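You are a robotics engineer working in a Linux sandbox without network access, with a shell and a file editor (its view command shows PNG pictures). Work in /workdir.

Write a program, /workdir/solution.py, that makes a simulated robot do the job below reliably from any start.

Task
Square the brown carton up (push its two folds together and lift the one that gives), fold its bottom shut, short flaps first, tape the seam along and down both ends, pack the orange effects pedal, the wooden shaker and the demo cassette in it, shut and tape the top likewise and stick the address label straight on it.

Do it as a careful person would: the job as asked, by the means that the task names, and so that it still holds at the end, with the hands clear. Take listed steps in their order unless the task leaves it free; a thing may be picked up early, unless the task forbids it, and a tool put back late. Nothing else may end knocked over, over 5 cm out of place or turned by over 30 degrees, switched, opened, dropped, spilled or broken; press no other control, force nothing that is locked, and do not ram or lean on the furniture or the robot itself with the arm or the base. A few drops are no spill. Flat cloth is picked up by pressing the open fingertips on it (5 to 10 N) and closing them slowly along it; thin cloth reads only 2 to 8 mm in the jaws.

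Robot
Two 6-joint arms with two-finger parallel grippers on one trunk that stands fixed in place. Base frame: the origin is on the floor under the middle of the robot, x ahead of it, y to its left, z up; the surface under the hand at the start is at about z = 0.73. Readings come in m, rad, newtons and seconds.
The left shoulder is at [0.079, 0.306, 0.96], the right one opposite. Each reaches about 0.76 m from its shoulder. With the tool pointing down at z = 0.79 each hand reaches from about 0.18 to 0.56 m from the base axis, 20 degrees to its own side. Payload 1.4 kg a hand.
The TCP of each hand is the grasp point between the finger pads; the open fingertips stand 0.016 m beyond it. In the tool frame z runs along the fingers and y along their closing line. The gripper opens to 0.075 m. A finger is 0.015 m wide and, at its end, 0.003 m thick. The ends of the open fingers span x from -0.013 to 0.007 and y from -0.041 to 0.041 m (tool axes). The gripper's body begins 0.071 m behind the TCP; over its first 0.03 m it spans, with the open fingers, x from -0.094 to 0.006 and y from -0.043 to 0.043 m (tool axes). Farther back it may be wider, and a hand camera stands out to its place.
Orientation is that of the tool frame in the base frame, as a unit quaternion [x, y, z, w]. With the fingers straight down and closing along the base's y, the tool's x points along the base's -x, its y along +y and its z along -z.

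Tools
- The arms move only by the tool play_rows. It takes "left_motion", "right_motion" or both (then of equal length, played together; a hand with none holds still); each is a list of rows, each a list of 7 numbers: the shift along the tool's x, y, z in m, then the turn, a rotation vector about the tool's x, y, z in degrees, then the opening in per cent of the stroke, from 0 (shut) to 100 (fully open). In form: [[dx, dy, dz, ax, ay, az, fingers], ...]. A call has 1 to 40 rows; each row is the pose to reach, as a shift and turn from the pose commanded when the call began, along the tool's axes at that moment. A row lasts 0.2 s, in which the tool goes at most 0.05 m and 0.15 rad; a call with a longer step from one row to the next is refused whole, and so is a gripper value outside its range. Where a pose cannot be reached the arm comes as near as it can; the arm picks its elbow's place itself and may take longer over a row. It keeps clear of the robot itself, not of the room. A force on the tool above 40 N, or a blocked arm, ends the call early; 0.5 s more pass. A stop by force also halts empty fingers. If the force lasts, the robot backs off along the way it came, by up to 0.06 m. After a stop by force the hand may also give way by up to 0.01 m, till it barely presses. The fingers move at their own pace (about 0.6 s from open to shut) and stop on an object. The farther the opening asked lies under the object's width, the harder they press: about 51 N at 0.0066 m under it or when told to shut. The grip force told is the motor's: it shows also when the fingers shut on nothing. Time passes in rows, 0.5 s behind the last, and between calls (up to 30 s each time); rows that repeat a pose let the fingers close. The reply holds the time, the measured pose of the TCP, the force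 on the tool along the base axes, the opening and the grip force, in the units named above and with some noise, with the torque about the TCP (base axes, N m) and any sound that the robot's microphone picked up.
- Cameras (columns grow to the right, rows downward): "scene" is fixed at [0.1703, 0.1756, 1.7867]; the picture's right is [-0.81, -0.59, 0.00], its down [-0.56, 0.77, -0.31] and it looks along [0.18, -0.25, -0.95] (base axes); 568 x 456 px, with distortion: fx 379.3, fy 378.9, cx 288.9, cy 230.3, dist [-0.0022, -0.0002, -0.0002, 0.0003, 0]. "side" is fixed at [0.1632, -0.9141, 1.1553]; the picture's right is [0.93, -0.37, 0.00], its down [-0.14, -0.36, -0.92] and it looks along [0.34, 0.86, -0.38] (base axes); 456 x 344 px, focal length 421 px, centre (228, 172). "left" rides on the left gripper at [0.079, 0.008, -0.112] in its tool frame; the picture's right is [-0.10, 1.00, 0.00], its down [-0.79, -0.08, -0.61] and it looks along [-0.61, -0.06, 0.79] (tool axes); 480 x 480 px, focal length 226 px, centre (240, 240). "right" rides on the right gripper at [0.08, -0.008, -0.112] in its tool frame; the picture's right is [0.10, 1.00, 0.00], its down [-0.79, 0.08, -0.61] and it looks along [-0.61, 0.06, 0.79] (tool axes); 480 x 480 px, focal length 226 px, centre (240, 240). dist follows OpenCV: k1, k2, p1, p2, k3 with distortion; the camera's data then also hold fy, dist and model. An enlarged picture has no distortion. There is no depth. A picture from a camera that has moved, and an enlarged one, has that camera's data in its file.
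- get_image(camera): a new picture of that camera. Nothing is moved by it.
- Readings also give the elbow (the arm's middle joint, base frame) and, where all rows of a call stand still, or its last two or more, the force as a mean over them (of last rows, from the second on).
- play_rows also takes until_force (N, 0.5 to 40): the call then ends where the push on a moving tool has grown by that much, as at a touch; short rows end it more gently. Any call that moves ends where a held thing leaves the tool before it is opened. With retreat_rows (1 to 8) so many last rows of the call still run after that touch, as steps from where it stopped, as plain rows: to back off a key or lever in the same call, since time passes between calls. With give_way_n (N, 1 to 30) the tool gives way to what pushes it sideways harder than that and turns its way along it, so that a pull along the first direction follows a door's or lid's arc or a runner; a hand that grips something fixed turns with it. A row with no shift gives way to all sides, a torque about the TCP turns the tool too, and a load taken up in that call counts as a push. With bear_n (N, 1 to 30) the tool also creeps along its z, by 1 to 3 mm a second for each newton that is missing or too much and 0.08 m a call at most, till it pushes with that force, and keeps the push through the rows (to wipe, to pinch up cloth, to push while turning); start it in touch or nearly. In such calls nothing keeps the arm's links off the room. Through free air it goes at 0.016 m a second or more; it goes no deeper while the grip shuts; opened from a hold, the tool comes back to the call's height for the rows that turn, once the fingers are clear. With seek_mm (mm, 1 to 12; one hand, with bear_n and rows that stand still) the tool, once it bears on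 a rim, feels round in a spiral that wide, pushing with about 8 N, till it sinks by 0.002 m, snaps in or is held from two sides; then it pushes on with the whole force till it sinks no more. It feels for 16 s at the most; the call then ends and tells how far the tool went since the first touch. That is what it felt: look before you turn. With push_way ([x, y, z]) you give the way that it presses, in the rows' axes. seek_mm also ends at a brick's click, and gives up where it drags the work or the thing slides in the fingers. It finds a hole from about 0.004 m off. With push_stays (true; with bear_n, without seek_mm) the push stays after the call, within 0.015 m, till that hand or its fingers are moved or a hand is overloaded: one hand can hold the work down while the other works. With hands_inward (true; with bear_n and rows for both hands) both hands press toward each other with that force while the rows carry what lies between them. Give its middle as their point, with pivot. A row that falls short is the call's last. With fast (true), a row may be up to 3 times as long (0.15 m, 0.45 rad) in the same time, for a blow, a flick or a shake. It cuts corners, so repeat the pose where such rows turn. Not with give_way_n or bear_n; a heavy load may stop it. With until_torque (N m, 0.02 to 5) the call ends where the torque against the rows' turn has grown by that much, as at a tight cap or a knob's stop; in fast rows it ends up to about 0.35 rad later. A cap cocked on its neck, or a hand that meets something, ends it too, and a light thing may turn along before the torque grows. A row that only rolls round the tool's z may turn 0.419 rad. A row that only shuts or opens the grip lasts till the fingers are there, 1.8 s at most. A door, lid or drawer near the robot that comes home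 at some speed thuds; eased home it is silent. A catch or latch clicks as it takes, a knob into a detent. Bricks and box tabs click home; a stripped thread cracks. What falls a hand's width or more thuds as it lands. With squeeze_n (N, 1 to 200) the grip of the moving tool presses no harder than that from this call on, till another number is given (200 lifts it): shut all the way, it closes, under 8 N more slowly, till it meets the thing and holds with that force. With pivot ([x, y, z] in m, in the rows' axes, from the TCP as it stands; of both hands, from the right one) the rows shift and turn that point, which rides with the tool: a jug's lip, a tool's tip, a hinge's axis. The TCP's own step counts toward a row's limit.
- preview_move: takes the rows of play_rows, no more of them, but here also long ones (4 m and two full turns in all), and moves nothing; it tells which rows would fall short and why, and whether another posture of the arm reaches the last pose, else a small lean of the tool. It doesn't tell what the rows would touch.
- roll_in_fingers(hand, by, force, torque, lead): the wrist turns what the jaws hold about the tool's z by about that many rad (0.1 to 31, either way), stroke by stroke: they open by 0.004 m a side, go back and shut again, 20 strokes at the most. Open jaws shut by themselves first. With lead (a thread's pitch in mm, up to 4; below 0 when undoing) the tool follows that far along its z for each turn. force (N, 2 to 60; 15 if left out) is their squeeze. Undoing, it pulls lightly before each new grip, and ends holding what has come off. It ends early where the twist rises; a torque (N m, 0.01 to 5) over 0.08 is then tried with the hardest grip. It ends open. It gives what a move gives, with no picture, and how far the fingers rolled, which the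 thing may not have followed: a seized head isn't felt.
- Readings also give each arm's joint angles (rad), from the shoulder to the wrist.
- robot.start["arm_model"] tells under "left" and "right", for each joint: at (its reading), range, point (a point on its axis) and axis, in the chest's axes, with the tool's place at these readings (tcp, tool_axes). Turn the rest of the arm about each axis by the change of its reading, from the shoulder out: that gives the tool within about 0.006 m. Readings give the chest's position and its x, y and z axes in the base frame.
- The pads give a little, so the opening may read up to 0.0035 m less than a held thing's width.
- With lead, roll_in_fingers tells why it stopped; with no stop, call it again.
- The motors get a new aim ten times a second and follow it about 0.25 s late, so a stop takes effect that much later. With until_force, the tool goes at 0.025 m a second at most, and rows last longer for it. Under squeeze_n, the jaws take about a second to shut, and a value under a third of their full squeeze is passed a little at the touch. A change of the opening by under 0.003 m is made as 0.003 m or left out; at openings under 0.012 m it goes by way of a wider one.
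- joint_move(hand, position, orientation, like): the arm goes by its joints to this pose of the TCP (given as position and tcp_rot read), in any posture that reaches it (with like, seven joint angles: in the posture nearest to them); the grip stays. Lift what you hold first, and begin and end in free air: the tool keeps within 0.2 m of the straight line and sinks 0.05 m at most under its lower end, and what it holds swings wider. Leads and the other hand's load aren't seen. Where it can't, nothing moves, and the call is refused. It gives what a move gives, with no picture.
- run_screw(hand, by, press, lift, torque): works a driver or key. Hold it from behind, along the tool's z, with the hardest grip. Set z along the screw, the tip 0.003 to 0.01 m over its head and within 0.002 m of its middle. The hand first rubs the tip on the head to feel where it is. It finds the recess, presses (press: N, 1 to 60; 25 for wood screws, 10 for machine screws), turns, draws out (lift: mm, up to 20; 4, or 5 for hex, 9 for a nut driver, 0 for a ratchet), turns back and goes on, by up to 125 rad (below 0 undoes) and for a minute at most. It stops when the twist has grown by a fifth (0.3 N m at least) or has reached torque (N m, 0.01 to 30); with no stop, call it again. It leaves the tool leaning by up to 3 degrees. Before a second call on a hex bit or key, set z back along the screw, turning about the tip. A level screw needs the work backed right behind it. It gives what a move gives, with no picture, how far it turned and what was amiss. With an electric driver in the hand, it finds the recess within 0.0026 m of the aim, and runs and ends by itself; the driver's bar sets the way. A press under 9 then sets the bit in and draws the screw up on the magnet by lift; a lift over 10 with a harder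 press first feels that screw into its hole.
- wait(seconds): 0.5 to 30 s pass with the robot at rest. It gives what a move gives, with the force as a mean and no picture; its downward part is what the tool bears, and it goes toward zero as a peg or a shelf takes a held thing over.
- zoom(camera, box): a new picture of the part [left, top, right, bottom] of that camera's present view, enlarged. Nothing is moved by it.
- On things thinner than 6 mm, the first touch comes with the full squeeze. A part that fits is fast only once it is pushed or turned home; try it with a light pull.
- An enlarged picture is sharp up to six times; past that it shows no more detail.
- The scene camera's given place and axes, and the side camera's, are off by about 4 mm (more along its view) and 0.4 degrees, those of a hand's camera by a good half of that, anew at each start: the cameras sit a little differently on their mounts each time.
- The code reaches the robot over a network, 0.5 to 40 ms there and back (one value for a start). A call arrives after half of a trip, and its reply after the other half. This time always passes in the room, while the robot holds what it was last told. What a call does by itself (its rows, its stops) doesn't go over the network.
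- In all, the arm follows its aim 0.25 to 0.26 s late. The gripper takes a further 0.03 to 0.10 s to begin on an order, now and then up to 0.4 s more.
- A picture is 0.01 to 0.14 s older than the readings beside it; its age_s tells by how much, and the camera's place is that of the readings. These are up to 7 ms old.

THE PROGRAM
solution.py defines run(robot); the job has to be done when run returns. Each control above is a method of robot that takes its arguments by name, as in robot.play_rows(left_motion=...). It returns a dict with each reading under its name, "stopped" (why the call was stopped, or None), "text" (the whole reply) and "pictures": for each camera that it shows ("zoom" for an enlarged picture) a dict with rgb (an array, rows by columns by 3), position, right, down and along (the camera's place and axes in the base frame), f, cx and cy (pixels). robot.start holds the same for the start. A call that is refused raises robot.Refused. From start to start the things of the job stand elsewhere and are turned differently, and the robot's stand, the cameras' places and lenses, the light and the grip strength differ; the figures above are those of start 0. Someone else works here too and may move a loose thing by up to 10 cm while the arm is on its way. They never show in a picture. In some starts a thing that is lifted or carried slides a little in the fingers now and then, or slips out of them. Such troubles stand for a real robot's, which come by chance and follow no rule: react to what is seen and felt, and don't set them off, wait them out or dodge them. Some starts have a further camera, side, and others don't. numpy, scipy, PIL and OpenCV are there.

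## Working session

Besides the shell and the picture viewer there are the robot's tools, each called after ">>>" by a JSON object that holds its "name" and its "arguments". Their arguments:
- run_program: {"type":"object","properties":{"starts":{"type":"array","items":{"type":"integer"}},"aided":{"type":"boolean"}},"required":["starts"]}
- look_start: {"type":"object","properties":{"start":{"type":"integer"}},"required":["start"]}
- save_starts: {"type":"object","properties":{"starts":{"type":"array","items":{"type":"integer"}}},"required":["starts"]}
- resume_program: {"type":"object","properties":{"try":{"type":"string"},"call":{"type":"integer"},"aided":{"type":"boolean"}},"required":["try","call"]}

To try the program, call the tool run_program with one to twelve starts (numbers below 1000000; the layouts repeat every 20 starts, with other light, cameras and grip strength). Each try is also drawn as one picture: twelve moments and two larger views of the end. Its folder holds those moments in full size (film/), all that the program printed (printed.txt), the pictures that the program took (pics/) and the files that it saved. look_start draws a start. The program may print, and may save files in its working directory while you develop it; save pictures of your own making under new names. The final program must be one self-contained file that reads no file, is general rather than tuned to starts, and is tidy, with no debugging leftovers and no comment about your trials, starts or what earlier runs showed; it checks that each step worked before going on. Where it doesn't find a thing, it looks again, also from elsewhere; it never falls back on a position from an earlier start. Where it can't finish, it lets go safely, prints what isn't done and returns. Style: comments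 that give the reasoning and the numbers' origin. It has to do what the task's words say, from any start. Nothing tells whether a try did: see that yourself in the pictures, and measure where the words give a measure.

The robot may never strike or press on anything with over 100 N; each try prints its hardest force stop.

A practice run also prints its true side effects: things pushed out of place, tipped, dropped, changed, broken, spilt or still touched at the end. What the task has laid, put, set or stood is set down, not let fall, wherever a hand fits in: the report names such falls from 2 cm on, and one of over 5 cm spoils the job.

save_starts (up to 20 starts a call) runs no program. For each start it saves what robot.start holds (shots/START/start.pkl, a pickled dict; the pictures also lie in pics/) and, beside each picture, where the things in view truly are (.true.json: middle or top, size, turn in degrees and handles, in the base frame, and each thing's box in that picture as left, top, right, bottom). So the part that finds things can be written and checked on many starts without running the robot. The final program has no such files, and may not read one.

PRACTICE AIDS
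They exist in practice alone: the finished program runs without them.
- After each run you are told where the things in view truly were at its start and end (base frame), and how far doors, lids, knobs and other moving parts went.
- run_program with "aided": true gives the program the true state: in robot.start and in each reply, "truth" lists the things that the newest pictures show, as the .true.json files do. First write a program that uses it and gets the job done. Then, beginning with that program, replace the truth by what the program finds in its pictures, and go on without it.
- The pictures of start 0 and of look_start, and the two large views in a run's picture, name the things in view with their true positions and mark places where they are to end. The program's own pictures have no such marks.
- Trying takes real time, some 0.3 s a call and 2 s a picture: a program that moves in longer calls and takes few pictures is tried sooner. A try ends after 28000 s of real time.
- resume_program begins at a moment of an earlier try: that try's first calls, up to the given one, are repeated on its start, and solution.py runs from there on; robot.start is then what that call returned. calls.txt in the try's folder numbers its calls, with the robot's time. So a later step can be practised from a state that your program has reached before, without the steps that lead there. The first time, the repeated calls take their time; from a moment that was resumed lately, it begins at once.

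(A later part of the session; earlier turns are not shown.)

```bash
cd /workdir; cat src/a_base.py src/b_body.py src/c_space.py
```

```text
import copy
import itertools
import re

import cv2
import numpy as np
from scipy import ndimage, optimize
from scipy.spatial import KDTree
from scipy.spatial.transform import Rotation

UP = np.array([0.0, 0.0, 1.0])
DEG = np.pi / 180
HANDS = ("left", "right")
BENCH = 0.73  # the bench's top. The arms are calibrated against it, so it is exact in the frame used here.


class Failed(Exception):
    """A step did not work and could not be put right."""


class Slipped(Failed):
    """What a hand held has left it."""


def vec(*values):
    return np.array(values, float)


def xyz(x, y, z):
    """Points from coordinates, each a number or an array."""
    return np.stack(np.broadcast_arrays(x, y, z), -1).astype(float)


def dot(a, b):
    return np.sum(a * b, axis=-1)


def unit(v):
    v = np.asarray(v, float)
    return v / np.linalg.norm(v, axis=-1, keepdims=True)


def turn(axis, degrees):
    """Rotation matrices about an axis; `degrees` may be an array."""
    return Rotation.from_rotvec(unit(axis) * np.asarray(degrees, float)[..., None] * DEG).as_matrix()


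def rotvec(matrix):
    return Rotation.from_matrix(matrix).as_rotvec()


def sin(degrees):
    return np.sin(np.asarray(degrees) * DEG)


def cos(degrees):
    return np.cos(np.asarray(degrees) * DEG)


def heading(degrees):
    return np.stack([cos(degrees), sin(degrees), 0 * cos(degrees)], -1)


def bearing(v):
    return np.arctan2(v[..., 1], v[..., 0]) / DEG


def wrap(degrees, period=360.0):
    return (degrees + period / 2) % period - period / 2


class Pose:
    """A rigid frame, or a stack of them: origin p and axes R (as columns)."""

    def __init__(self, p=(0, 0, 0), R=None):
        p, R = np.array(p, float), np.eye(3) if R is None else np.array(R, float)
        self.p, self.R = p + 0 * R[..., 0], R + 0 * p[..., None]

    @staticmethod
    def stack(poses):
        return Pose([pose.p for pose in poses], [pose.R for pose in poses])

    def __getitem__(self, index):
        return Pose(self.p[index], self.R[index])

    def __mul__(self, other):
        return Pose(self.p + (self.R @ other.p[..., None])[..., 0], self.R @ other.R)

    def __call__(self, *point):
        """Points given in this frame, in the parent frame."""
        points = np.asarray(point[0] if len(point) == 1 else point, float)
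        origin = self.p[..., None, :] if self.p.ndim > 1 and points.ndim > 1 else self.p
        return points @ self.R.swapaxes(-1, -2) + origin

    def inv(self):
        back = self.R.swapaxes(-1, -2)
        return Pose(-(back @ self.p[..., None])[..., 0], back)

    def moved(self, shift):
        return Pose(self.p + shift, self.R)

    def turned(self, axis, degrees, about=None):
        about = self.p if about is None else about
        R = turn(axis, degrees)
        return Pose(about + R @ (self.p - about), R @ self.R)

    def toward(self, other, share):
        part = Rotation.from_rotvec(share * rotvec(other.R @ self.R.T)).as_matrix()
        return Pose(self.p + share * (other.p - self.p), part @ self.R)

    def gap(self, other):
        """Distance (m) and angle (rad) to another pose."""
        return np.linalg.norm(other.p - self.p), np.linalg.norm(rotvec(other.R @ self.R.T))


def flat_pose(x, y, degrees):
    return Pose(xyz(x, y, BENCH), turn(UP, degrees))


def slight(error, about):
    """The motion by a shift and a rotation vector (six numbers) about a point."""
    return Pose(about + error[:3], Rotation.from_rotvec(error[3:]).as_matrix()) * Pose(-about)


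def aim(along, camera_side):
    """Tool axes with the fingers along `along` and the camera (tool x) toward `camera_side`."""
    z = unit(along)
    x = unit(camera_side - z * dot(camera_side, z)[..., None])
    return np.stack([x, np.cross(z, x), z + 0 * x], -1)


def grid(*axes):
    """Every combination of these values, as one array for each."""
    return [values.ravel() for values in np.meshgrid(*map(np.atleast_1d, axes), indexing="ij")]


class Kinematics:
    """One arm's geometry, read from robot.start["arm_model"], for its six real joints.

    The arm is a yaw joint, three pitch joints in one plane, a wrist yaw and a roll,
    so a pose can be solved in closed form. All methods but `pushing` take stacks too.
    """

    REAL = [0, 1, 3, 4, 5, 6]
    STIFFNESS = vec(80, 80, 80, 10, 10, 10)  # N m/rad: reported joint torque over joint lag

    def __init__(self, model, chest):
        self.zero = np.array(model["at"])[self.REAL]
        self.low, self.high = np.array(model["range"])[self.REAL].T
        self.points = chest(np.array(model["point"])[self.REAL])
        self.axes = unit(np.array(model["axis"])[self.REAL] @ chest.R.T)
        self.tool = chest * Pose(model["tcp"], Rotation.from_matrix(np.array(model["tool_axes"]).T).as_matrix())
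        base, shoulder, elbow, pitch, yaw, roll = self.points
        self.base = vec(base[0], base[1], shoulder[2])
        self.mirror = np.sign(self.axes[0, 2])
        self.offset = np.linalg.norm(shoulder - self.base)
        self.upper, self.fore = np.linalg.norm(elbow - shoulder), np.linalg.norm(pitch - elbow)
        outward = np.cross(self.axes[1], UP)
        self.crank = np.arctan2((pitch - elbow) @ outward, (pitch - elbow)[2]) - self.zero[1] - self.zero[2]
        wrist = roll + self.axes[5] * ((yaw - roll) @ self.axes[5])
        self.link = np.linalg.norm(wrist - pitch)
        self.wrist = self.tool.inv()(wrist)
        self.offsets, self.mount = np.zeros(6), Pose()

    def corrected(self, error):
        """This arm with its joints' zeros off by error[:6] and its base moved by error[6:]."""
        arm = copy.copy(self)
        arm.offsets, arm.mount = error[:6], slight(error[6:], self.base)
        return arm

    def chain(self, q):
        """The tool's pose, and a point on and the direction of each joint's axis."""
        angles = (np.asarray(q) + self.offsets - self.zero) / DEG
        none = 0 * angles[..., :1]
        frame = Pose(self.mount.p + none, self.mount.R + none[..., None])
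        points, axes = [], []
        for i, (point, axis) in enumerate(zip(self.points, self.axes)):
            points.append(frame(point))
            axes.append(frame.R @ axis)
            R = frame.R @ turn(axis, angles[..., i])
            frame = Pose(points[-1] - R @ point, R)
        return frame * self.tool, np.stack(points, -2), np.stack(axes, -2)

    def solve(self, goal):
        """Joint angles for a pose, and how far the nearest joint is from its stop (rad; below 0: out of reach)."""
        goal = self.mount.inv() * goal
        w = goal(self.wrist) - self.base
        radius = np.hypot(w[..., 0], w[..., 1])
        out, side = heading(bearing(w)), heading(bearing(w) + 90)
        x, z = goal.R[..., 0], goal.R[..., 2]
        pitch = np.arctan2(dot(z, out), z[..., 2]) % (2 * np.pi)
        r, h = radius - self.offset - self.link * np.sin(pitch), w[..., 2] - self.link * np.cos(pitch)
        reach = np.hypot(r, h)
        cosine = (reach ** 2 - self.upper ** 2 - self.fore ** 2) / (2 * self.upper * self.fore)
        bend = np.arccos(np.clip(cosine, -1, 1))
        shoulder = np.arctan2(r, h) - np.arctan2(self.fore * np.sin(bend), self.upper + self.fore * np.cos(bend))
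        elbow = bend - self.crank
        normal = out * np.cos(pitch)[..., None] - UP * np.sin(pitch)[..., None]
        q = np.stack([self.mirror * bearing(w) * DEG, shoulder, elbow, pitch - shoulder - elbow,
                      np.arccos(np.clip(self.mirror * dot(z, side), -1, 1)),
                      self.mirror * np.arctan2(dot(np.cross(normal, x), z), dot(normal, x))], -1) - self.offsets
        # A stretched elbow counts as a stop too: 0.3 rad of bend is 6 mm short of full reach.
        stretch = np.where(cosine < 1, bend - 0.3, -0.3 - 5 * (reach - self.upper - self.fore))
        return q, np.minimum(np.minimum(q - self.low, self.high - q).min(-1), stretch)

    def pushing(self, pose, *loads):
        """The command that leaves the soft joints at `pose` while they exert each (force, point) of `loads`."""
        q = self.solve(pose)[0]
        reached, points, axes = self.chain(q)
        torque = sum(np.cross(axes, at - points) @ force for force, at in loads)
        return self.chain(q + torque / self.STIFFNESS)[0] * reached.inv() * pose
from a_base import *

# Each hand's camera in its tool frame, from the robot's description.
CAMERA = {hand: Pose((0.0795, 0.008 * side, -0.112), aim(vec(-0.61, -0.06 * side, 0.79), vec(-0.1 * side, 1, 0)))
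          for hand, side in zip(HANDS, (1, -1))}


class View:
    """A picture with its camera: maps between pixels and the base frame."""

    def __init__(self, data, correction=Pose()):
        self.rgb = np.ascontiguousarray(data["rgb"])
        self.size = vec(*self.rgb.shape[1::-1])
        self.given = Pose(data["position"], aim(data["along"], np.array(data["right"], float)))
        self.pose = correction * self.given
        self.f = vec(data["f"], data.get("fy", data["f"]))
        self.c = vec(data["cx"], data["cy"])
        self.dist = np.array(data.get("dist", np.zeros(5)), float)

    def pixel(self, points):
        d = (points - self.pose.p) @ self.pose.R
        xy = d[..., :2] / np.maximum(d[..., 2:], 1e-3)
        if self.dist.any():
            k1, k2, p1, p2, k3 = self.dist
            x, y = xy[..., 0], xy[..., 1]
            r2 = np.minimum(x * x + y * y, 1.5)
            radial = 1 + r2 * (k1 + r2 * (k2 + r2 * k3))
            xy = np.stack([x * radial + 2 * p1 * x * y + p2 * (r2 + 2 * x * x),
                           y * radial + p1 * (r2 + 2 * y * y) + 2 * p2 * x * y], -1)
        return xy * self.f + self.c - 0.5

    def ray(self, pixels):
        xy = (np.asarray(pixels, float) + 0.5 - self.c) / self.f
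        if self.dist.any():
            xy = cv2.undistortPoints(xy.reshape(-1, 1, 2), np.eye(3), self.dist).reshape(xy.shape)
        return np.concatenate([xy, np.ones_like(xy[..., :1])], -1) @ self.pose.R.T

    def hit(self, pixels, z):
        """Where the pixels' rays meet the level z."""
        d = self.ray(pixels)
        return self.pose.p + d * ((z - self.pose.p[2]) / d[..., 2:])


class Body:
    """The robot's controls in absolute, corrected poses. Keeps track of the commanded pose of each hand.

    `read` is each arm as its motors tell it, `arm` as it truly is; they are alike until the calibration.
    """

    def __init__(self, robot):
        self.robot = robot
        self.state = dict(robot.start)
        chest = Pose(self.state["chest position"], np.array(self.state["chest axes"]).T)
        self.read = {h: Kinematics(robot.start["arm_model"][h], chest) for h in HANDS}
        self.arm = dict(self.read)
        self.mounts = {camera: Pose() for camera in HANDS + ("scene",)}  # how each camera is off
        self.cmd = {h: self.pose(h) for h in HANDS}
        self.grip = {h: 0.075 for h in HANDS}

    def call(self, name, **arguments):
        reply = getattr(self.robot, name)(**arguments)
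        self.state.update(reply)
        return reply

    def joints(self, hand):
        return np.array(self.state[hand + "_joint angles"])[Kinematics.REAL]

    def correction(self, hand, q, mount=Pose()):
        """The motion from where the tool (or what is mounted on it) is read at these angles to where it is."""
        return self.arm[hand].chain(q)[0] * mount * self.read[hand].chain(q)[0].inv()

    def pose(self, hand):
        told = Pose(self.state[hand + "_position"], Rotation.from_quat(self.state[hand + "_tcp_rot"]).as_matrix())
        return self.correction(hand, self.joints(hand)) * told

    def force(self, hand):
        return np.array(self.state[hand + "_force"])

    def width(self, hand):
        return self.state[hand + "_grip_width"]

    def view(self, camera, data):
        mount = self.mounts[camera]
        return View(data, self.correction(camera, self.joints(camera), mount) if camera in HANDS else mount)

    def wait(self, seconds=0.5):
        self.call("wait", seconds=seconds)

    def move(self, paths, speed=0.15, spin=35.0, hold=0, **options):
        """Lead the hands through their lists of poses (m/s, degrees/s); both keep in step.

        A number in a list is a new opening in m. Returns why the move was stopped, or None.
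        """
        paths = {h: list(p) if isinstance(p, (list, tuple)) else [p] for h, p in paths.items()}
        now = {h: (self.cmd[h], self.grip[h]) for h in paths}
        rows = []
        for k in range(max(len(p) for p in paths.values())):
            goal, count = dict(now), 1
            for h, path in paths.items():
                if k < len(path) and isinstance(path[k], Pose):
                    goal[h] = (path[k], now[h][1])
                    far, angle = now[h][0].gap(path[k])
                    # A row lasts 0.2 s and may go 0.05 m and 0.15 rad, of which the correction may take a little.
                    count = max(count, int(np.ceil(max(far / min(0.2 * speed, 0.045),
                                                       angle / min(0.2 * spin * DEG, 0.135)) - 1e-6)))
                elif k < len(path):
                    goal[h] = (now[h][0], float(np.clip(path[k], 0, 0.075)))
            rows += [{h: (now[h][0].toward(goal[h][0], i / count), goal[h][1]) for h in paths}
                     for i in range(1, count + 1)]
            now = goal
        rows += [now] * hold
        for first in range(0, len(rows), 40):
            stopped = self.play(rows[first:first + 40], options)
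            if stopped:
                return stopped
        return None

    def glide(self, paths, **options):
        """A move that nothing should stop."""
        stopped = self.move(paths, **options)
        if stopped:
            raise (Slipped if "held thing" in stopped else Failed)(f"a move was stopped: {stopped}")

    def play(self, rows, options):
        motions = {}
        for h in rows[0]:
            poses = Pose.stack([self.cmd[h]] + [row[h][0] for row in rows])
            told = self.correction(h, self.arm[h].solve(poses)[0]).inv() * poses
            steps = told[0].inv() * told[1:]
            openings = [row[h][1] / 0.00075 for row in rows]
            motions[h + "_motion"] = np.column_stack([steps.p, rotvec(steps.R) / DEG, np.clip(openings, 0, 100)]).tolist()
        reply = self.call("play_rows", **motions, **options)
        stopped = reply["stopped"]
        found = re.search(r"row (\d+)", stopped or "")
        k = min(int(found.group(1)), len(rows)) - 1 if found else len(rows) - 1
        for h in rows[0]:
            start, (end, self.grip[h]) = rows[k - 1][h][0] if k else self.cmd[h], rows[k][h]
            if stopped and "now the measured one" in reply["text"]:
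                end = self.pose(h)
            elif stopped:
                # The command is left on the stopped row's line, as far along as the tool got.
                line = end.p - start.p
                share = (self.pose(h).p - start.p) @ line / max(line @ line, 1e-8)
                end = start.toward(end, float(np.clip(share, -3, 1)))
            self.cmd[h] = end
        return stopped
from b_body import *

TIP = 0.016  # the fingertips stand this far beyond the TCP
CUBE = np.array(list(itertools.product((-1.0, 1.0), repeat=3)))


def tipped(point, R):
    """The TCP pose that puts the fingertips' end at `point`."""
    return Pose(point - TIP * R[..., 2], R)


def by_tip(point, along, camera_side):
    return tipped(point, aim(along, camera_side))


def hand_balls(opening):
    """The gripper as balls (x, y, z, radius) in the tool frame, for an opening in m. The fingertips come first."""
    balls = []
    # A finger is a wedge: flat on the camera's side, widening toward -x, thickening outward.
    for back, width, thick in ((0.003, 0.010, 0.003), (0.012, 0.020, 0.005), (0.024, 0.031, 0.007),
                               (0.038, 0.043, 0.013), (0.052, 0.056, 0.020), (0.066, 0.078, 0.026),
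                               (0.082, 0.102, 0.030)):
        r = thick / 2
        balls += [(x, side * (opening / 2 + r), TIP - back, r) for side in (-1, 1)
                  for x in np.linspace(0.007 - r, 0.007 - width + r, 2 if back < 0.02 else 4)]
    balls += [(x, y, -0.088, 0.014) for x in (-0.007, -0.032, -0.057, -0.082) for y in (-0.03, 0.03)]
    balls += [(x, 0, -0.088, 0.014) for x in (-0.007, -0.044, -0.082)]
    balls += [(-0.08, 0, -0.11, 0.016)] + [(-0.044, 0, z, 0.031) for z in (-0.115, -0.14, -0.166)]
    balls += [(x, 0, -0.127, 0.010) for x in (0.0, 0.02, 0.04, 0.06)] + [(0.085, 0, -0.126, 0.022)]
    return np.array(balls)


# The robot keeps its hands off its own body by a coarser shape. These balls were fitted to what preview_move refuses.
GUARD = np.array([(-0.027, 0, -0.038, 0.087), (-0.037, 0, -0.065, 0.096), (0.088, 0, -0.122, 0.041)])


def sized(points, radii):
    return np.concatenate([points, np.broadcast_to(np.asarray(radii, float)[..., None], points.shape[:-1] + (1,))], -1)


def placed(balls, pose):
    return sized(pose(balls[:, :3]), balls[:, 3])


def arm_balls(arm, q, carried):
    """Balls in the base frame: first those `carried` in the tool frame, then the arm's links."""
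    pose, points, _ = arm.chain(q)
    shoulder, elbow, pitch, yaw = (points[..., i, :] for i in (1, 2, 3, 4))
    wrist = pose(arm.wrist)
    motor = unit(yaw - wrist)  # the wrist yaw motor sits beside the hand, on its axis
    links = [(elbow + (pitch - elbow) * s, 0.045 - 0.008 * s) for s in np.linspace(0, 1, 7)]
    links += [(shoulder + (elbow - shoulder) * s, 0.04) for s in (0.5, 0.75)]
    links += [(wrist + motor * 0.055, 0.036), ((wrist + pitch) / 2 + motor * 0.045, 0.034)]
    links = sized(np.stack([p for p, _ in links], -2), [r for _, r in links])
    return np.concatenate([placed(carried, pose), links], -2)


class Block:
    """A box that stands for a thing the arms must keep off."""

    def __init__(self, name, frame, size):
        self.name, self.frame, self.half = name, frame, np.array(size, float) / 2

    def distance(self, points):
        d = np.abs((points - self.frame.p) @ self.frame.R) - self.half
        outside = np.maximum(d, 0)
        return np.sqrt(dot(outside, outside)) + np.minimum(d.max(-1), 0)

    def corners(self):
        return self.frame(CUBE * self.half)

    def within(self, parent, name=None):
        """This block, given in the frame `parent`, in the frame that `parent` is given in."""
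        return Block(name or self.name, parent * self.frame, 2 * self.half)

    def balls(self, radius):
        """The box's shell as balls of this radius, in the parent frame."""
        inner = np.maximum(self.half - 0.8 * radius, 0)
        axes = [np.linspace(-h, h, int(np.ceil(h / radius * 1.2)) + 1) for h in inner]
        points = xyz(*grid(*axes))
        return sized(self.frame(points[(np.abs(points) >= inner - 1e-9).any(-1)]), radius)


def span(xs, ys, zs, name=""):
    """The block between these limits."""
    limits = np.array([xs, ys, zs], float)
    return Block(name, Pose(limits.mean(1)), np.ptp(limits, axis=1))


class Cloud:
    """Balls as an obstacle: the other arm and what it holds."""

    def __init__(self, name, balls):
        radii = np.ceil(balls[:, 3] / 0.004 - 0.25) * 0.004  # a few sizes, each with its search tree
        self.name, self.trees = name, [(KDTree(balls[radii == radius, :3]), radius) for radius in np.unique(radii)]

    def distance(self, points):
        return np.min([tree.query(points)[0] - radius for tree, radius in self.trees], 0)


def gaps(balls, obstacles):
    """Each ball's gap to the nearest obstacle, up to 0.1 m."""
    least = np.full(balls.shape[:-1], 0.1)
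    flat = balls.reshape(-1, 4)
    low, high = flat[:, :3].min(0), flat[:, :3].max(0)
    for thing in obstacles:
        if thing.distance((low + high) / 2) < np.linalg.norm(high - low) / 2 + 0.1:
            least = np.minimum(least, thing.distance(balls[..., :3]) - balls[..., 3])
    return least


def clearance(balls, obstacles):
    return gaps(balls, obstacles).min(-1)


def orientations(most=70, step=10, rolls=24):
    """A grid of tool axes that lean up to `most` degrees from straight down."""
    leans = [turn(heading(azimuth), lean) for lean in np.arange(0, most + 1, step)
             for azimuth in np.linspace(0, 360, max(1, round(360 * sin(lean) / step)), endpoint=False)]
    upright = aim(-UP, heading(np.arange(rolls) * 360 / rolls))
    return (np.array(leans)[:, None] @ upright).reshape(-1, 3, 3)


def smoothest(options, weight=0.25):
    """One of the (poses, scores) for each station, such that the worst score is high and the turns are small."""
    cost, back = None, []
    for k, (poses, scores) in enumerate(options):
        own = np.exp(-4 * scores)
        if k:
            before = options[k - 1][0].R.reshape(-1, 9)
            angle = np.arccos(np.clip((poses.R.reshape(-1, 9) @ before.T - 1) / 2, -1, 1))
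            total = cost + weight * angle ** 2 * (1 + (angle / 0.6) ** 4)
            back.append(total.argmin(1))
            own = own + total.min(1)
        cost = own
    chosen = [int(cost.argmin())]
    for table in reversed(back):
        chosen.insert(0, int(table[chosen[0]]))
    return [o[0][i] for o, i in zip(options, chosen)], min(o[1][i] for o, i in zip(options, chosen))


def find_way(start, goal, free, low, high, rng):
    """A list of joint angles from start to goal with `free` straight moves between them (two growing trees)."""
    if free(start, goal):
        return [start, goal]
    trees = [([start], [None]), ([goal], [None])]
    for k in range(600):
        (nodes, parents), (others, _) = trees[k % 2], trees[1 - k % 2]
        middle = start + (goal - start) * rng.random()
        target = np.clip(middle + rng.normal(size=6) * vec(0.6, 0.6, 0.6, 0.6, 0.5, 0.6) * (0.5 + k / 200), low, high)
        near = int(np.linalg.norm(np.array(nodes) - target, axis=1).argmin())
        step = target - nodes[near]
        new = nodes[near] + step * min(1, 0.6 / np.linalg.norm(step))
        if not free(nodes[near], new):
            continue
        nodes.append(new)
        parents.append(near)
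        meet = int(np.linalg.norm(np.array(others) - new, axis=1).argmin())
        if free(new, others[meet]):
            halves = []
            for (points, links), i in zip(trees, (len(nodes) - 1, meet)[::1 - 2 * (k % 2)]):
                halves.append([])
                while i is not None:
                    halves[-1].append(points[i])
                    i = links[i]
            way = halves[0][::-1] + halves[1]
            short = [way[0]]
            while len(way) > 1:
                way = way[next(i for i in range(len(way) - 1, 0, -1) if i == 1 or free(way[0], way[i])):]
                short.append(way[0])
            return short
    return None


class Mover(Body):
    """A body that knows what stands around it and plans its moves."""

    def __init__(self, robot):
        super().__init__(robot)
        self.load = {h: np.zeros((0, 4)) for h in HANDS}  # what each hand holds, as balls in the tool frame
        self.rng = np.random.default_rng(0)
        x, z = self.arm["left"].base[[0, 2]]
        # The plate that carries the arms, the mast between them and the arms' pedestals.
        self.trunk = [Block("plate", Pose((x - 0.045, 0, z - 0.07)), (0.23, 0.76, 0.03)),
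                      Block("mast", Pose((x - 0.09, 0, z + 0.4)), (0.12, 0.12, 0.9))]
        self.trunk += [Block("pedestal", Pose(self.arm[h].base - 0.02 * UP), (0.08, 0.08, 0.12)) for h in HANDS]
        self.core = [span((-0.2, x + 0.078), (-0.4, 0.4), (0, z - 0.117))]  # what GUARD has to stay off
        self.core += [Block("pedestal", Pose(self.arm[h].base - 0.02 * UP), (0.055, 0.055, 0.09)) for h in HANDS]

    def carried(self, hand, opening=None):
        opening = self.grip[hand] if opening is None else opening
        return np.vstack([hand_balls(opening), self.load[hand]])

    def other(self, hand, pose=None):
        """The other arm as an obstacle, where it is or at `pose`."""
        h = HANDS[hand == "left"]
        q = self.joints(h) if pose is None else self.arm[h].solve(pose)[0]
        return Cloud(h + " arm", arm_balls(self.arm[h], q, self.carried(h))[20:])

    def ease(self, hand, poses, far, near=(), opening=None):
        """How well poses suit the arm: 1 with 0.35 rad to every joint's stop and 3 cm of room, 0 at the limit.

        What the fingers work on is `near`: to that, the gap need only grow with the distance from their tips.
        """
        q, margin = self.arm[hand].solve(poses)
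        balls = arm_balls(self.arm[hand], q, self.carried(hand, opening))
        room = np.minimum(clearance(balls, list(far) + self.trunk), clearance(placed(GUARD, poses), self.core)) / 0.03
        back = np.linalg.norm(balls[..., 8:, :3] - poses(0, 0, TIP)[..., None, :], axis=-1)
        close = (gaps(balls[..., 8:, :], near) / np.minimum(0.3 * back, 0.025)).min(-1)
        return np.minimum(np.minimum(room, close), margin / 0.35)

    def options(self, hand, poses, far, near=(), opening=None, liking=0.0):
        """The reachable ones of these poses and their scores, for `smoothest`."""
        reach = self.arm[hand].solve(poses)[1]
        keep = reach >= min(0.05, np.sort(reach)[-min(8, len(reach))])
        return poses[keep], np.minimum(self.ease(hand, poses[keep], far, near, opening), 1.2) + (liking + 0 * reach)[keep]

    def travel(self, hand, goal, obstacles, speed=0.24):
        """Take a hand to a pose through free air, 3 cm clear of everything where its ends allow that."""
        arm, carried = self.arm[hand], self.carried(hand, max(self.width(hand), self.grip[hand]))
        obstacles = list(obstacles) + self.trunk + [self.other(hand)]
        (start, _), (end, margin) = arm.solve(self.cmd[hand]), arm.solve(goal)
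        if margin < -0.02:
            raise Failed(f"the {hand} arm does not reach its goal")

        def room(q):
            return np.minimum(clearance(arm_balls(arm, q, carried), obstacles),
                              clearance(placed(GUARD, arm.chain(q)[0]), self.core) + 0.015)

        ends = np.array([start, end])
        tight = room(ends)

        def between(a, b, step):
            return np.linspace(a, b, int(np.abs(b - a).max() / step) + 2)

        for wanted in (0.03, 0.015):
            def free(a, b):
                q = between(a, b, 0.05)
                away = np.abs(q[:, None] - ends).max(-1)
                need = np.minimum((tight - 0.003 + 0.06 * away).min(-1), wanted)
                return (room(q) >= need).all()

            way = find_way(start, end, free, arm.low + 0.05, arm.high - 0.05, self.rng)
            if way:
                break
        else:
            raise Failed(f"no free way for the {hand} arm")
        fine = arm.chain(np.vstack([between(a, b, 0.01)[1:] for a, b in zip(way, way[1:])]))[0]
        poses = [self.cmd[hand]]
        for k in range(1, len(fine.p)):
            far, angle = poses[-1].gap(fine[k])
            if far > 0.2 * speed or angle > 0.14:
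                poses.append(fine[k - 1])
        self.glide({hand: poses[1:] + [goal]}, speed=0.25, spin=42)
```

```bash
cd /workdir; cat src/e_sizes.py src/g_things.py src/h_survey.py
```

```text
from d_sight import *

# The carton, measured on pictures of it: half the distance between its walls' mid-planes, the card's thickness.
LONG, SHORT, CARD = 0.1067, 0.0767, 0.0033
# Half the height of the walls: to the hinges of the long flaps, and to those of the short ones. The flaps' length.
RIM, LOW_RIM, FLAP = 0.051, 0.047, 0.0755

# The flat carton in the frame of its lowest wall (x from fold to fold, y toward its top flaps): four walls with flaps.
FLAT = [span(xs, (-half, half), zs).corners()
        for (x0, x1), rim, inset, zs in (((-0.105, 0.105), RIM, 0.002, (0, 0.0033)),
                                         ((0.105, 0.255), LOW_RIM, 0.004, (0.001, 0.0065)),
                                         ((-0.105, 0.045), LOW_RIM, 0.004, (0.0045, 0.009)),
                                         ((0.045, 0.255), RIM, 0.002, (0.009, 0.0123)))
        for xs, half in (((x0, x1), rim), ((x0 + inset, x1 - inset), rim + FLAP))]
from f_look import *


def disc(x, y, radius, z0, z1):
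    rim = vec(x, y, 0) + radius * heading(np.arange(0, 360, 15))
    return np.vstack([rim + z0 * UP, rim + z1 * UP])


def upright(length, width, height):
    return span((-length / 2, length / 2), (-width / 2, width / 2), (0, height))


def place_of(frame):
    return np.r_[frame.p[:2], bearing(frame.R[:, 0])]


class Thing:
    """A rigid thing, known by its colours and its shape. Its frame has z up and lies on the bench.

    The first colour is its own mark; the others are further ones, or what its edges blur into.
    `hulls` are the convex parts that have these colours, `blocks` all that it fills.
    """

    def __init__(self, name, colours, hulls, blocks):
        self.name, self.colours, self.hulls, self.blocks = name, colours, hulls, blocks
        self.frame = None

    def shape(self, frame=None):
        return [(frame or self.frame)(hull) for hull in self.hulls]

    def solid(self, frame=None):
        return [block.within(frame or self.frame, self.name) for block in self.blocks]

    def middle(self):
        return np.vstack(self.shape()).mean(0)

    def evidence(self, picture, ignore):
        """Evidence of the thing's colours, with its print and knobs filled in and the `ignore` hulls left out."""
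        evidence = picture.evidence(*self.colours)
        if ignore:
            evidence = evidence * (silhouette(picture.view, ignore) == 0)
        inside = ndimage.binary_fill_holes(evidence > 0) & (picture.evidence("bench") <= 0)
        return np.where(inside, np.abs(evidence), evidence)

    def fit(self, pictures, guess, ignore=(), steps=(0.012, 0.012, 10), rounds=3):
        """The best place near `guess` (x, y, degrees), and how well it matches in the best picture."""
        maps = [self.evidence(picture, ignore) for picture in pictures]

        def score(place):
            shape = self.shape(flat_pose(*place))
            return sum(covered(picture.view, evidence, shape) for picture, evidence in zip(pictures, maps))

        place = best_fit(score, guess, steps, rounds)
        shape = self.shape(flat_pose(*place))
        return place, max(agreement(picture.view, evidence, shape) for picture, evidence in zip(pictures, maps))

    def candidates(self, picture, allowed, ignore=()):
        """(place, match) wherever the picture may show the thing, the best first; allowed(point) limits the search."""
        view, evidence, found = picture.view, self.evidence(picture, ignore), []
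        middle, mark = np.vstack(self.hulls).mean(0), picture.evidence(self.colours[0]) > 0
        for pixels in blobs(ndimage.binary_opening(evidence > 0), 12)[:25]:
            point = view.hit(pixels.mean(0), BENCH + middle[2])
            if not allowed(point) or mark[pixels[:, 1], pixels[:, 0]].mean() < 0.08:
                continue
            places = [np.r_[(point - turn(UP, angle) @ middle)[:2], angle] for angle in range(0, 360, 20)]
            shapes = [self.shape(flat_pose(*place)) for place in places]
            if 0.2 < len(pixels) / (silhouette(view, shapes[0]).sum() + 1) < 4:
                best = places[int(np.argmax([covered(view, evidence, shape) for shape in shapes]))]
                found.append(self.fit([picture], best, ignore, rounds=2))
        return sorted(found, key=lambda pair: -pair[1])

    def hints(self, picture, allowed, ignore=()):
        """Points where a coarse picture has specks of the thing's own colour, the largest first."""
        mark = (picture.evidence(self.colours[0]) > 0) & (self.evidence(picture, ignore) != 0)
        points = [picture.view.hit(pixels.mean(0), BENCH + 0.03) for pixels in blobs(ndimage.binary_dilation(mark, iterations=2), 30)]
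        return [point for point in points if allowed(point)]


class Flap:
    """A flap of the standing carton: the middle of its hinge, its wall's outward normal, the hinge's direction."""

    def __init__(self, hinge, out):
        self.hinge, self.out, self.along = hinge, out, np.cross(UP, out)

    def direction(self, angle):
        """From the hinge to the free edge, with the flap folded inward by this angle."""
        return UP * cos(angle) - self.out * sin(angle)

    def normal(self, angle):
        return self.direction(angle - 90)

    def point(self, angle, radius, off=0.0):
        return self.hinge + radius * self.direction(angle) + off * self.normal(angle)


class Carton(Thing):
    """The carton: flat, lying on a long wall with its open end toward the robot, or standing with that end up.

    Its frame has x along the long walls, to the right. It lies under the lower wall's middle, or the standing
    carton's. The sides are 0 and 1 (short; left and right) and 2 and 3 (long; lower or near, and upper or far).
    """

    def __init__(self):
        super().__init__("carton", ("card",), FLAT, [])
        # The angle between the walls, those of the flaps at the end being worked on, and the other end's state.
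        self.reshape(stance="flat", shear=88.0, flaps=np.zeros(4), sealed=False)

    def depth(self):
        """From the middle of the walls to the end that isn't being worked on."""
        return RIM + (CARD / 2 if self.sealed else FLAP)

    def panels(self, shear=None, flaps=None):
        """In the carton's frame: the four walls, the four flaps, and those of the other end."""
        shear, flaps = self.shear if shear is None else shear, self.flaps if flaps is None else flaps
        across, tube = heading(shear), Pose(self.depth() * UP)
        if self.stance != "standing":
            tube = Pose((SHORT * across[0], 0, SHORT * across[1] + CARD / 2), turn(vec(1, 0, 0), 90))
        sides = [(s * vec(LONG, 0, 0), s * across, SHORT, LOW_RIM, 0.071) for s in (-1, 1)]
        sides += [(s * SHORT * across, -s * vec(1, 0, 0), LONG, RIM, 0.103) for s in (-1, 1)]
        walls, ends = [], ([], [])
        for (middle, along, half, rim, flap_half), angle in zip(sides, flaps):
            out = np.cross(along, UP)
            walls.append(Block("wall", tube * Pose(middle, np.column_stack([out, along, UP])), (CARD, 2 * half, 2 * rim)))
            for end, way, bend in zip(ends, (UP, -UP), (angle, 90.0 * self.sealed)):
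                line = way * cos(bend) - out * sin(bend)
                frame = Pose(middle + rim * way + FLAP / 2 * line, np.column_stack([np.cross(along, line), along, line]))
                end.append(Block("flap", tube * frame, (CARD, 2 * flap_half, FLAP)))
        return walls + ends[0] + ends[1]

    def reshape(self, **state):
        self.__dict__.update(state)
        self.hulls = FLAT if self.stance == "flat" else [panel.corners() for panel in self.panels()]
        points = np.vstack(self.hulls)
        self.blocks = [span(*np.column_stack([points.min(0), points.max(0)]))]

    def parts(self, which=range(8), **state):
        """Some of the panels, in the base frame."""
        panels = self.panels(**state)
        return [panels[k].within(self.frame) for k in which]

    def body(self):
        """The standing carton up to its rim."""
        return upright(2 * LONG + CARD, 2 * SHORT + CARD, self.depth() + RIM + CARD / 2).within(self.frame, "carton")

    def flap(self, side, frame=None):
        wall = self.panels()[side].within(frame or self.frame)
        return Flap(wall.frame(0, 0, wall.half[2]), wall.frame.R[:, 0])

    def track(self, picture, ignore):
        """Fit place and shear to a picture, near where they were; returns how well that matches."""
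        if self.stance == "flat":
            place, match = self.fit([picture], place_of(self.frame), ignore)
        else:
            evidence = self.evidence(picture, ignore)

            def shape(x):
                return [flat_pose(*x[:3])(panel.corners()) for panel in self.panels(x[3])]

            x = best_fit(lambda x: covered(picture.view, evidence, shape(x)), np.r_[place_of(self.frame), self.shear],
                         (0.02, 0.02, 8, 8 * (not self.sealed)), 4)
            place, match = x[:3], agreement(picture.view, evidence, shape(x))
            if match > 0.8:
                self.reshape(shear=x[3])
        if match > 0.8:
            self.frame = flat_pose(*place)
        return match

    def guesses(self, picture, stances, allowed, ignore):
        """(match, a carton) for each of these stances on each large patch of card in a picture."""
        view, evidence = picture.view, self.evidence(picture, ignore)
        patches = [pixels for pixels in blobs(ndimage.binary_opening(evidence > 0, iterations=2), 2000)
                   if allowed(view.hit(pixels.mean(0), BENCH + 0.08))]
        for pixels, stance in itertools.product(patches[:2], stances):
            other = copy.copy(self)
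            other.reshape(stance=stance, shear=85.0)
            middle = np.vstack(other.hulls).mean(0)
            point = view.hit(pixels.mean(0), BENCH + middle[2])
            frames = [flat_pose(*(point - turn(UP, angle) @ middle)[:2], angle) for angle in range(-165, 0, 15)]
            other.frame = max(frames, key=lambda frame: covered(view, evidence, other.shape(frame)))
            yield other.track(picture, ignore), other


def the_things():
    """The things of the job, with their sizes as measured on pictures. The long side of each is its x."""
    pedal = Thing("effects pedal", ("orange", "tape", "yellow"), [upright(0.092, 0.039, 0.031).corners()], [upright(0.092, 0.04, 0.039)])
    bar = np.array([(x, 0.0185 * cos(a), 0.018 + 0.0185 * sin(a)) for x in (-0.05, 0.05) for a in range(0, 360, 15)])
    bar[:, 1:] = np.clip((bar[:, 1:] - (0, 0.018)) * 1.13, -0.018, 0.018) + (0, 0.018)  # a square with round corners
    shaker = Thing("shaker", ("wood", "card"), [bar], [upright(0.1, 0.036, 0.036)])
    box = upright(0.109, 0.017, 0.07)
    cassette = Thing("cassette", ("blue", "yellow"), [box.corners()], [box])
    # The tape gun lies on its side, its handle toward -x and its roller at the far end.
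    handle = span((-0.153, -0.023), (-0.029, -0.005), (0.013, 0.045))
    gun = Thing("tape gun", ("red", "tape", "orange"), [disc(0.036, 0.009, 0.054, 0.005, 0.053), handle.corners()],
                [handle, span((-0.018, 0.09), (-0.045, 0.063), (0, 0.058)), span((0.09, 0.155), (-0.065, -0.005), (0, 0.058))])
    # The label lies on its feeder, 75 mm high, and stands out 23 mm over the front (toward -x).
    sheet = span((-0.057, 0.057), (-0.038, 0.038), (0.0745, 0.0755))
    label = Thing("label", ("white",), [sheet.corners()], [span((-0.034, 0.086), (-0.06, 0.06), (0, 0.075)), sheet])
    return {thing.name: thing for thing in (Carton(), pedal, cassette, gun, label, shaker)}


class Ground:
    """The bench seen from above on a 5 mm grid: its extent, and what else stands on it."""

    STEP = 0.005

    def __init__(self, picture, known):
        xs, ys = np.meshgrid(np.arange(0, 1, self.STEP), np.arange(-0.9, 0.7, self.STEP), indexing="ij")
        self.points = np.stack([xs, ys, 0 * xs + BENCH], -1)
        pixels = picture.view.pixel(self.points).astype(np.float32)

        def from_above(mask):
            return cv2.remap(mask.astype(np.uint8), pixels[..., 0], pixels[..., 1], cv2.INTER_NEAREST) > 0

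        green = ndimage.binary_opening(from_above(picture.evidence("bench") > 0), iterations=2)
        patches = blobs(green, 400)
        self.rim = cv2.convexHull(np.vstack([self.at(patch) for patch in patches]))[:, 0].astype(float)
        mine = cv2.dilate(silhouette(picture.view, known), np.ones((7, 7), np.uint8)) if known else 0
        unknown = ~green & from_above(~picture.hidden & (mine == 0)) & (self.depth(self.points) > 0.01)
        white = ndimage.binary_closing(from_above(picture.evidence("white") > 0) & unknown, iterations=3)
        self.blocks = [self.sign(self.at(patch)) for patch in blobs(ndimage.binary_opening(white, iterations=2), 500)]
        for patch in blobs(ndimage.binary_opening(unknown & ~ndimage.binary_fill_holes(white), iterations=1), 20):
            (x, y), size, angle = cv2.minAreaRect(self.at(patch))
            if len(patch) < 6000 and not any(block.distance(vec(x, y, BENCH)) < 0.1 for block in self.blocks if block.name == "sign"):
                # The parts of other jobs are low: none of those within reach is over 6 cm.
                self.blocks.append(upright(size[0] + self.STEP, size[1] + self.STEP, 0.06).within(flat_pose(x, y, angle), "part"))

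    def at(self, patch):
        return self.points[patch[:, 1], patch[:, 0], :2].astype(np.float32)

    @staticmethod
    def sign(points):
        """An instruction sheet that stands on its longest edge facing the robot: 0.3 m high, leaning back 30 degrees."""
        rim = cv2.approxPolyDP(cv2.convexHull(points), 0.012, True)[:, 0].astype(float)
        sides = np.roll(rim, -1, 0) - rim
        k = int(np.argmax(-sides[:, 1]))
        frame = flat_pose(*(rim[k] + sides[k] / 2), bearing(sides[k]) + 90)
        width = np.linalg.norm(sides[k]) / 2 + 0.01
        return span((0, 0.15), (-width, width), (-0.05, 0.31)).within(frame * Pose(R=turn(vec(0, 1, 0), 30)), "sign")

    def depth(self, points):
        """How far points lie inside the bench's rim."""
        sides = unit(np.roll(self.rim, -1, 0) - self.rim)
        inward = np.stack([-sides[:, 1], sides[:, 0]], -1)
        return (points[..., :2] @ inward.T - dot(self.rim, inward)).min(-1)
from g_things import *

BENCH_TOP = span((0.0, 1.2), (-1.0, 1.0), (BENCH - 0.3, BENCH), "bench")
# Before the things are known, the arms keep above all that may lie on the bench.
UNKNOWN = span((0.0, 1.2), (-1.0, 1.0), (BENCH - 0.3, BENCH + 0.09), "low things")
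# The part of the bench on which the job's things may lie.
WORK_AREA = np.array([(x, y, BENCH) for x in np.linspace(0.25, 0.65, 6) for y in np.linspace(-0.55, 0.25, 11)])


def around(point, radius):
    return point + radius * heading(np.arange(0, 360, 45))


class Surveyor(Looker):
    """A robot that finds the job's things and keeps track of them."""

    def __init__(self, robot):
        super().__init__(robot)
        self.things = the_things()
        self.carton = self.things["carton"]
        self.ground = Ground(self.develop("scene", self.lens["scene"]), [])

    def on_bench(self, *but):
        return [thing for thing in self.things.values() if thing.frame is not None and thing not in but]

    def obstacles(self, *but):
        """All that the arms must keep off, but for the things named."""
        return [BENCH_TOP] + self.ground.blocks + [block for thing in self.on_bench(*but) for block in thing.solid()]

    def possible(self, point):
        """Whether one of the job's things can be at this point: on the bench, within reach, not in a sign."""
        signs = [block for block in self.ground.blocks if block.name == "sign"]
        reach = min(np.linalg.norm(point - arm.base) for arm in self.arm.values())
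        return self.ground.depth(point) > -0.02 and reach < 0.78 and point[1] < 0.35 and clearance(sized(point, 0)[None], signs) > 0

    def search(self, thing, obstacles):
        """Find a thing with the scene camera: where it was, where its colour shows, and then all over the bench."""
        others = [hull for other in self.on_bench(thing) for hull in other.shape()]
        radius = 0.07 + np.ptp(np.vstack(thing.hulls), axis=0).max() / 2

        def spots():
            if thing.frame is not None:
                self.clear_view(np.vstack(thing.shape()), obstacles)
                yield thing.middle()
            self.clear_view(WORK_AREA, obstacles)
            yield from thing.hints(self.look(), self.possible, others)[:10]
            yield from (vec(x, y, BENCH) for x in (0.22, 0.37, 0.52, 0.67) for y in np.arange(-0.55, 0.3, 0.16))

        for spot in spots():
            found = thing.candidates(self.look("scene", around(spot, radius)), self.possible, others)
            if found and found[0][1] > 0.5:
                close = self.look("scene", np.vstack(thing.shape(flat_pose(*found[0][0]))))
                place, match = thing.fit([close], found[0][0], others, (0.005, 0.005, 4))
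                if match > 0.65:
                    thing.frame = flat_pose(*place)
                    return True
        return False

    def search_by_hand(self, thing, obstacles):
        """Look for a thing with the hands' cameras, which see behind what hides it from the scene camera."""
        others = [hull for other in self.on_bench(thing) for hull in other.shape()]
        spots = [] if thing.frame is None else [thing.middle()]
        for spot in spots + [vec(0.4, y, BENCH) for y in (-0.15, 0.1, -0.4)]:
            hand = HANDS[int(spot[1] < -0.05)]
            for pose in self.viewpoints(hand, spot, obstacles + [UNKNOWN], 3):
                self.travel(hand, pose, obstacles + [UNKNOWN])
                self.wait()
                picture = self.look(hand)
                found = thing.candidates(picture, self.possible, others)
                if found and found[0][1] > 0.6:
                    thing.frame = flat_pose(*thing.fit([picture], found[0][0], others, (0.005, 0.005, 4))[0])
                    return True
            self.park(hand, obstacles + [UNKNOWN])
        return False

    def find(self, thing, obstacles=None):
        obstacles = self.obstacles() if obstacles is None else obstacles
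        if not (self.search(thing, obstacles) or self.search_by_hand(thing, obstacles)):
            raise Failed(f"the {thing.name} is not to be seen")
        # Carton and label look the same when turned half round; the one lies with x to the right, the other with x ahead.
        if thing is self.carton and thing.frame.R[1, 0] > 0 or thing.name == "label" and thing.frame.R[0, 0] < 0:
            thing.frame = thing.frame.turned(UP, 180, thing.middle())

    def track(self, *stances):
        """Look where the carton has got to. If it isn't as expected, it may also be in one of these other stances."""
        carton = self.carton
        others = [hull for other in self.on_bench(carton) for hull in other.shape()]

        def close_look():
            self.clear_view(np.vstack([np.vstack(carton.shape())[::3], carton.middle()]), self.obstacles())
            points = np.vstack([around(corner, 0.04) for corner in carton.solid()[0].corners()])
            return carton.track(self.look("scene", points), others)

        if close_look() > 0.93:
            return
        self.clear_view(WORK_AREA, self.obstacles())
        wide = self.look("scene", around(carton.middle(), 0.38))
        guesses = list(carton.guesses(wide, (carton.stance,) + stances, self.possible, others))
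        if guesses:
            carton.__dict__.update(max(guesses, key=lambda guess: guess[0])[1].__dict__)
        if close_look() < 0.82:
            raise Failed("the carton does not lie or stand as it should")

    def survey(self):
        """Calibrate arms and cameras on the flat carton, then find everything."""
        flat = self.carton
        for h in HANDS:
            self.park(h, [UNKNOWN] + self.ground.blocks, WORK_AREA)
        self.move({h: [0.0] for h in HANDS})
        self.ground = Ground(self.look(), [])
        rough = [UNKNOWN] + self.ground.blocks
        for _ in range(3):
            self.find(flat, rough)
            before, shots = flat.frame, []
            for h in HANDS:
                for pose in self.viewpoints(h, flat.middle(), rough, 6):
                    self.travel(h, pose, rough)
                    self.wait()
                    shots.append((h, self.joints(h), self.look(h)))
                self.park(h, rough, WORK_AREA)
            self.find(flat, rough)
            if before.gap(flat.frame)[0] > 0.004:
                continue  # someone has moved it in between
            shots.append(("scene", None, self.look("scene", np.vstack(flat.shape()))))
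            told = {h: self.read[h].chain(self.arm[h].solve(self.cmd[h])[0])[0] for h in HANDS}
            place, share = self.calibrate(place_of(flat.frame), shots)
            self.cmd = {h: self.correction(h, self.read[h].solve(told[h])[0]) * told[h] for h in HANDS}
            if share > 0.5:
                break
        else:
            raise Failed("the cameras could not be calibrated")
        flat.frame = flat_pose(*place)
        for thing in list(self.things.values())[1:]:
            self.find(thing, rough)
        self.clear_view(WORK_AREA, rough)
        self.ground = Ground(self.look(), [block.corners() for thing in self.on_bench() for block in thing.solid()])
```

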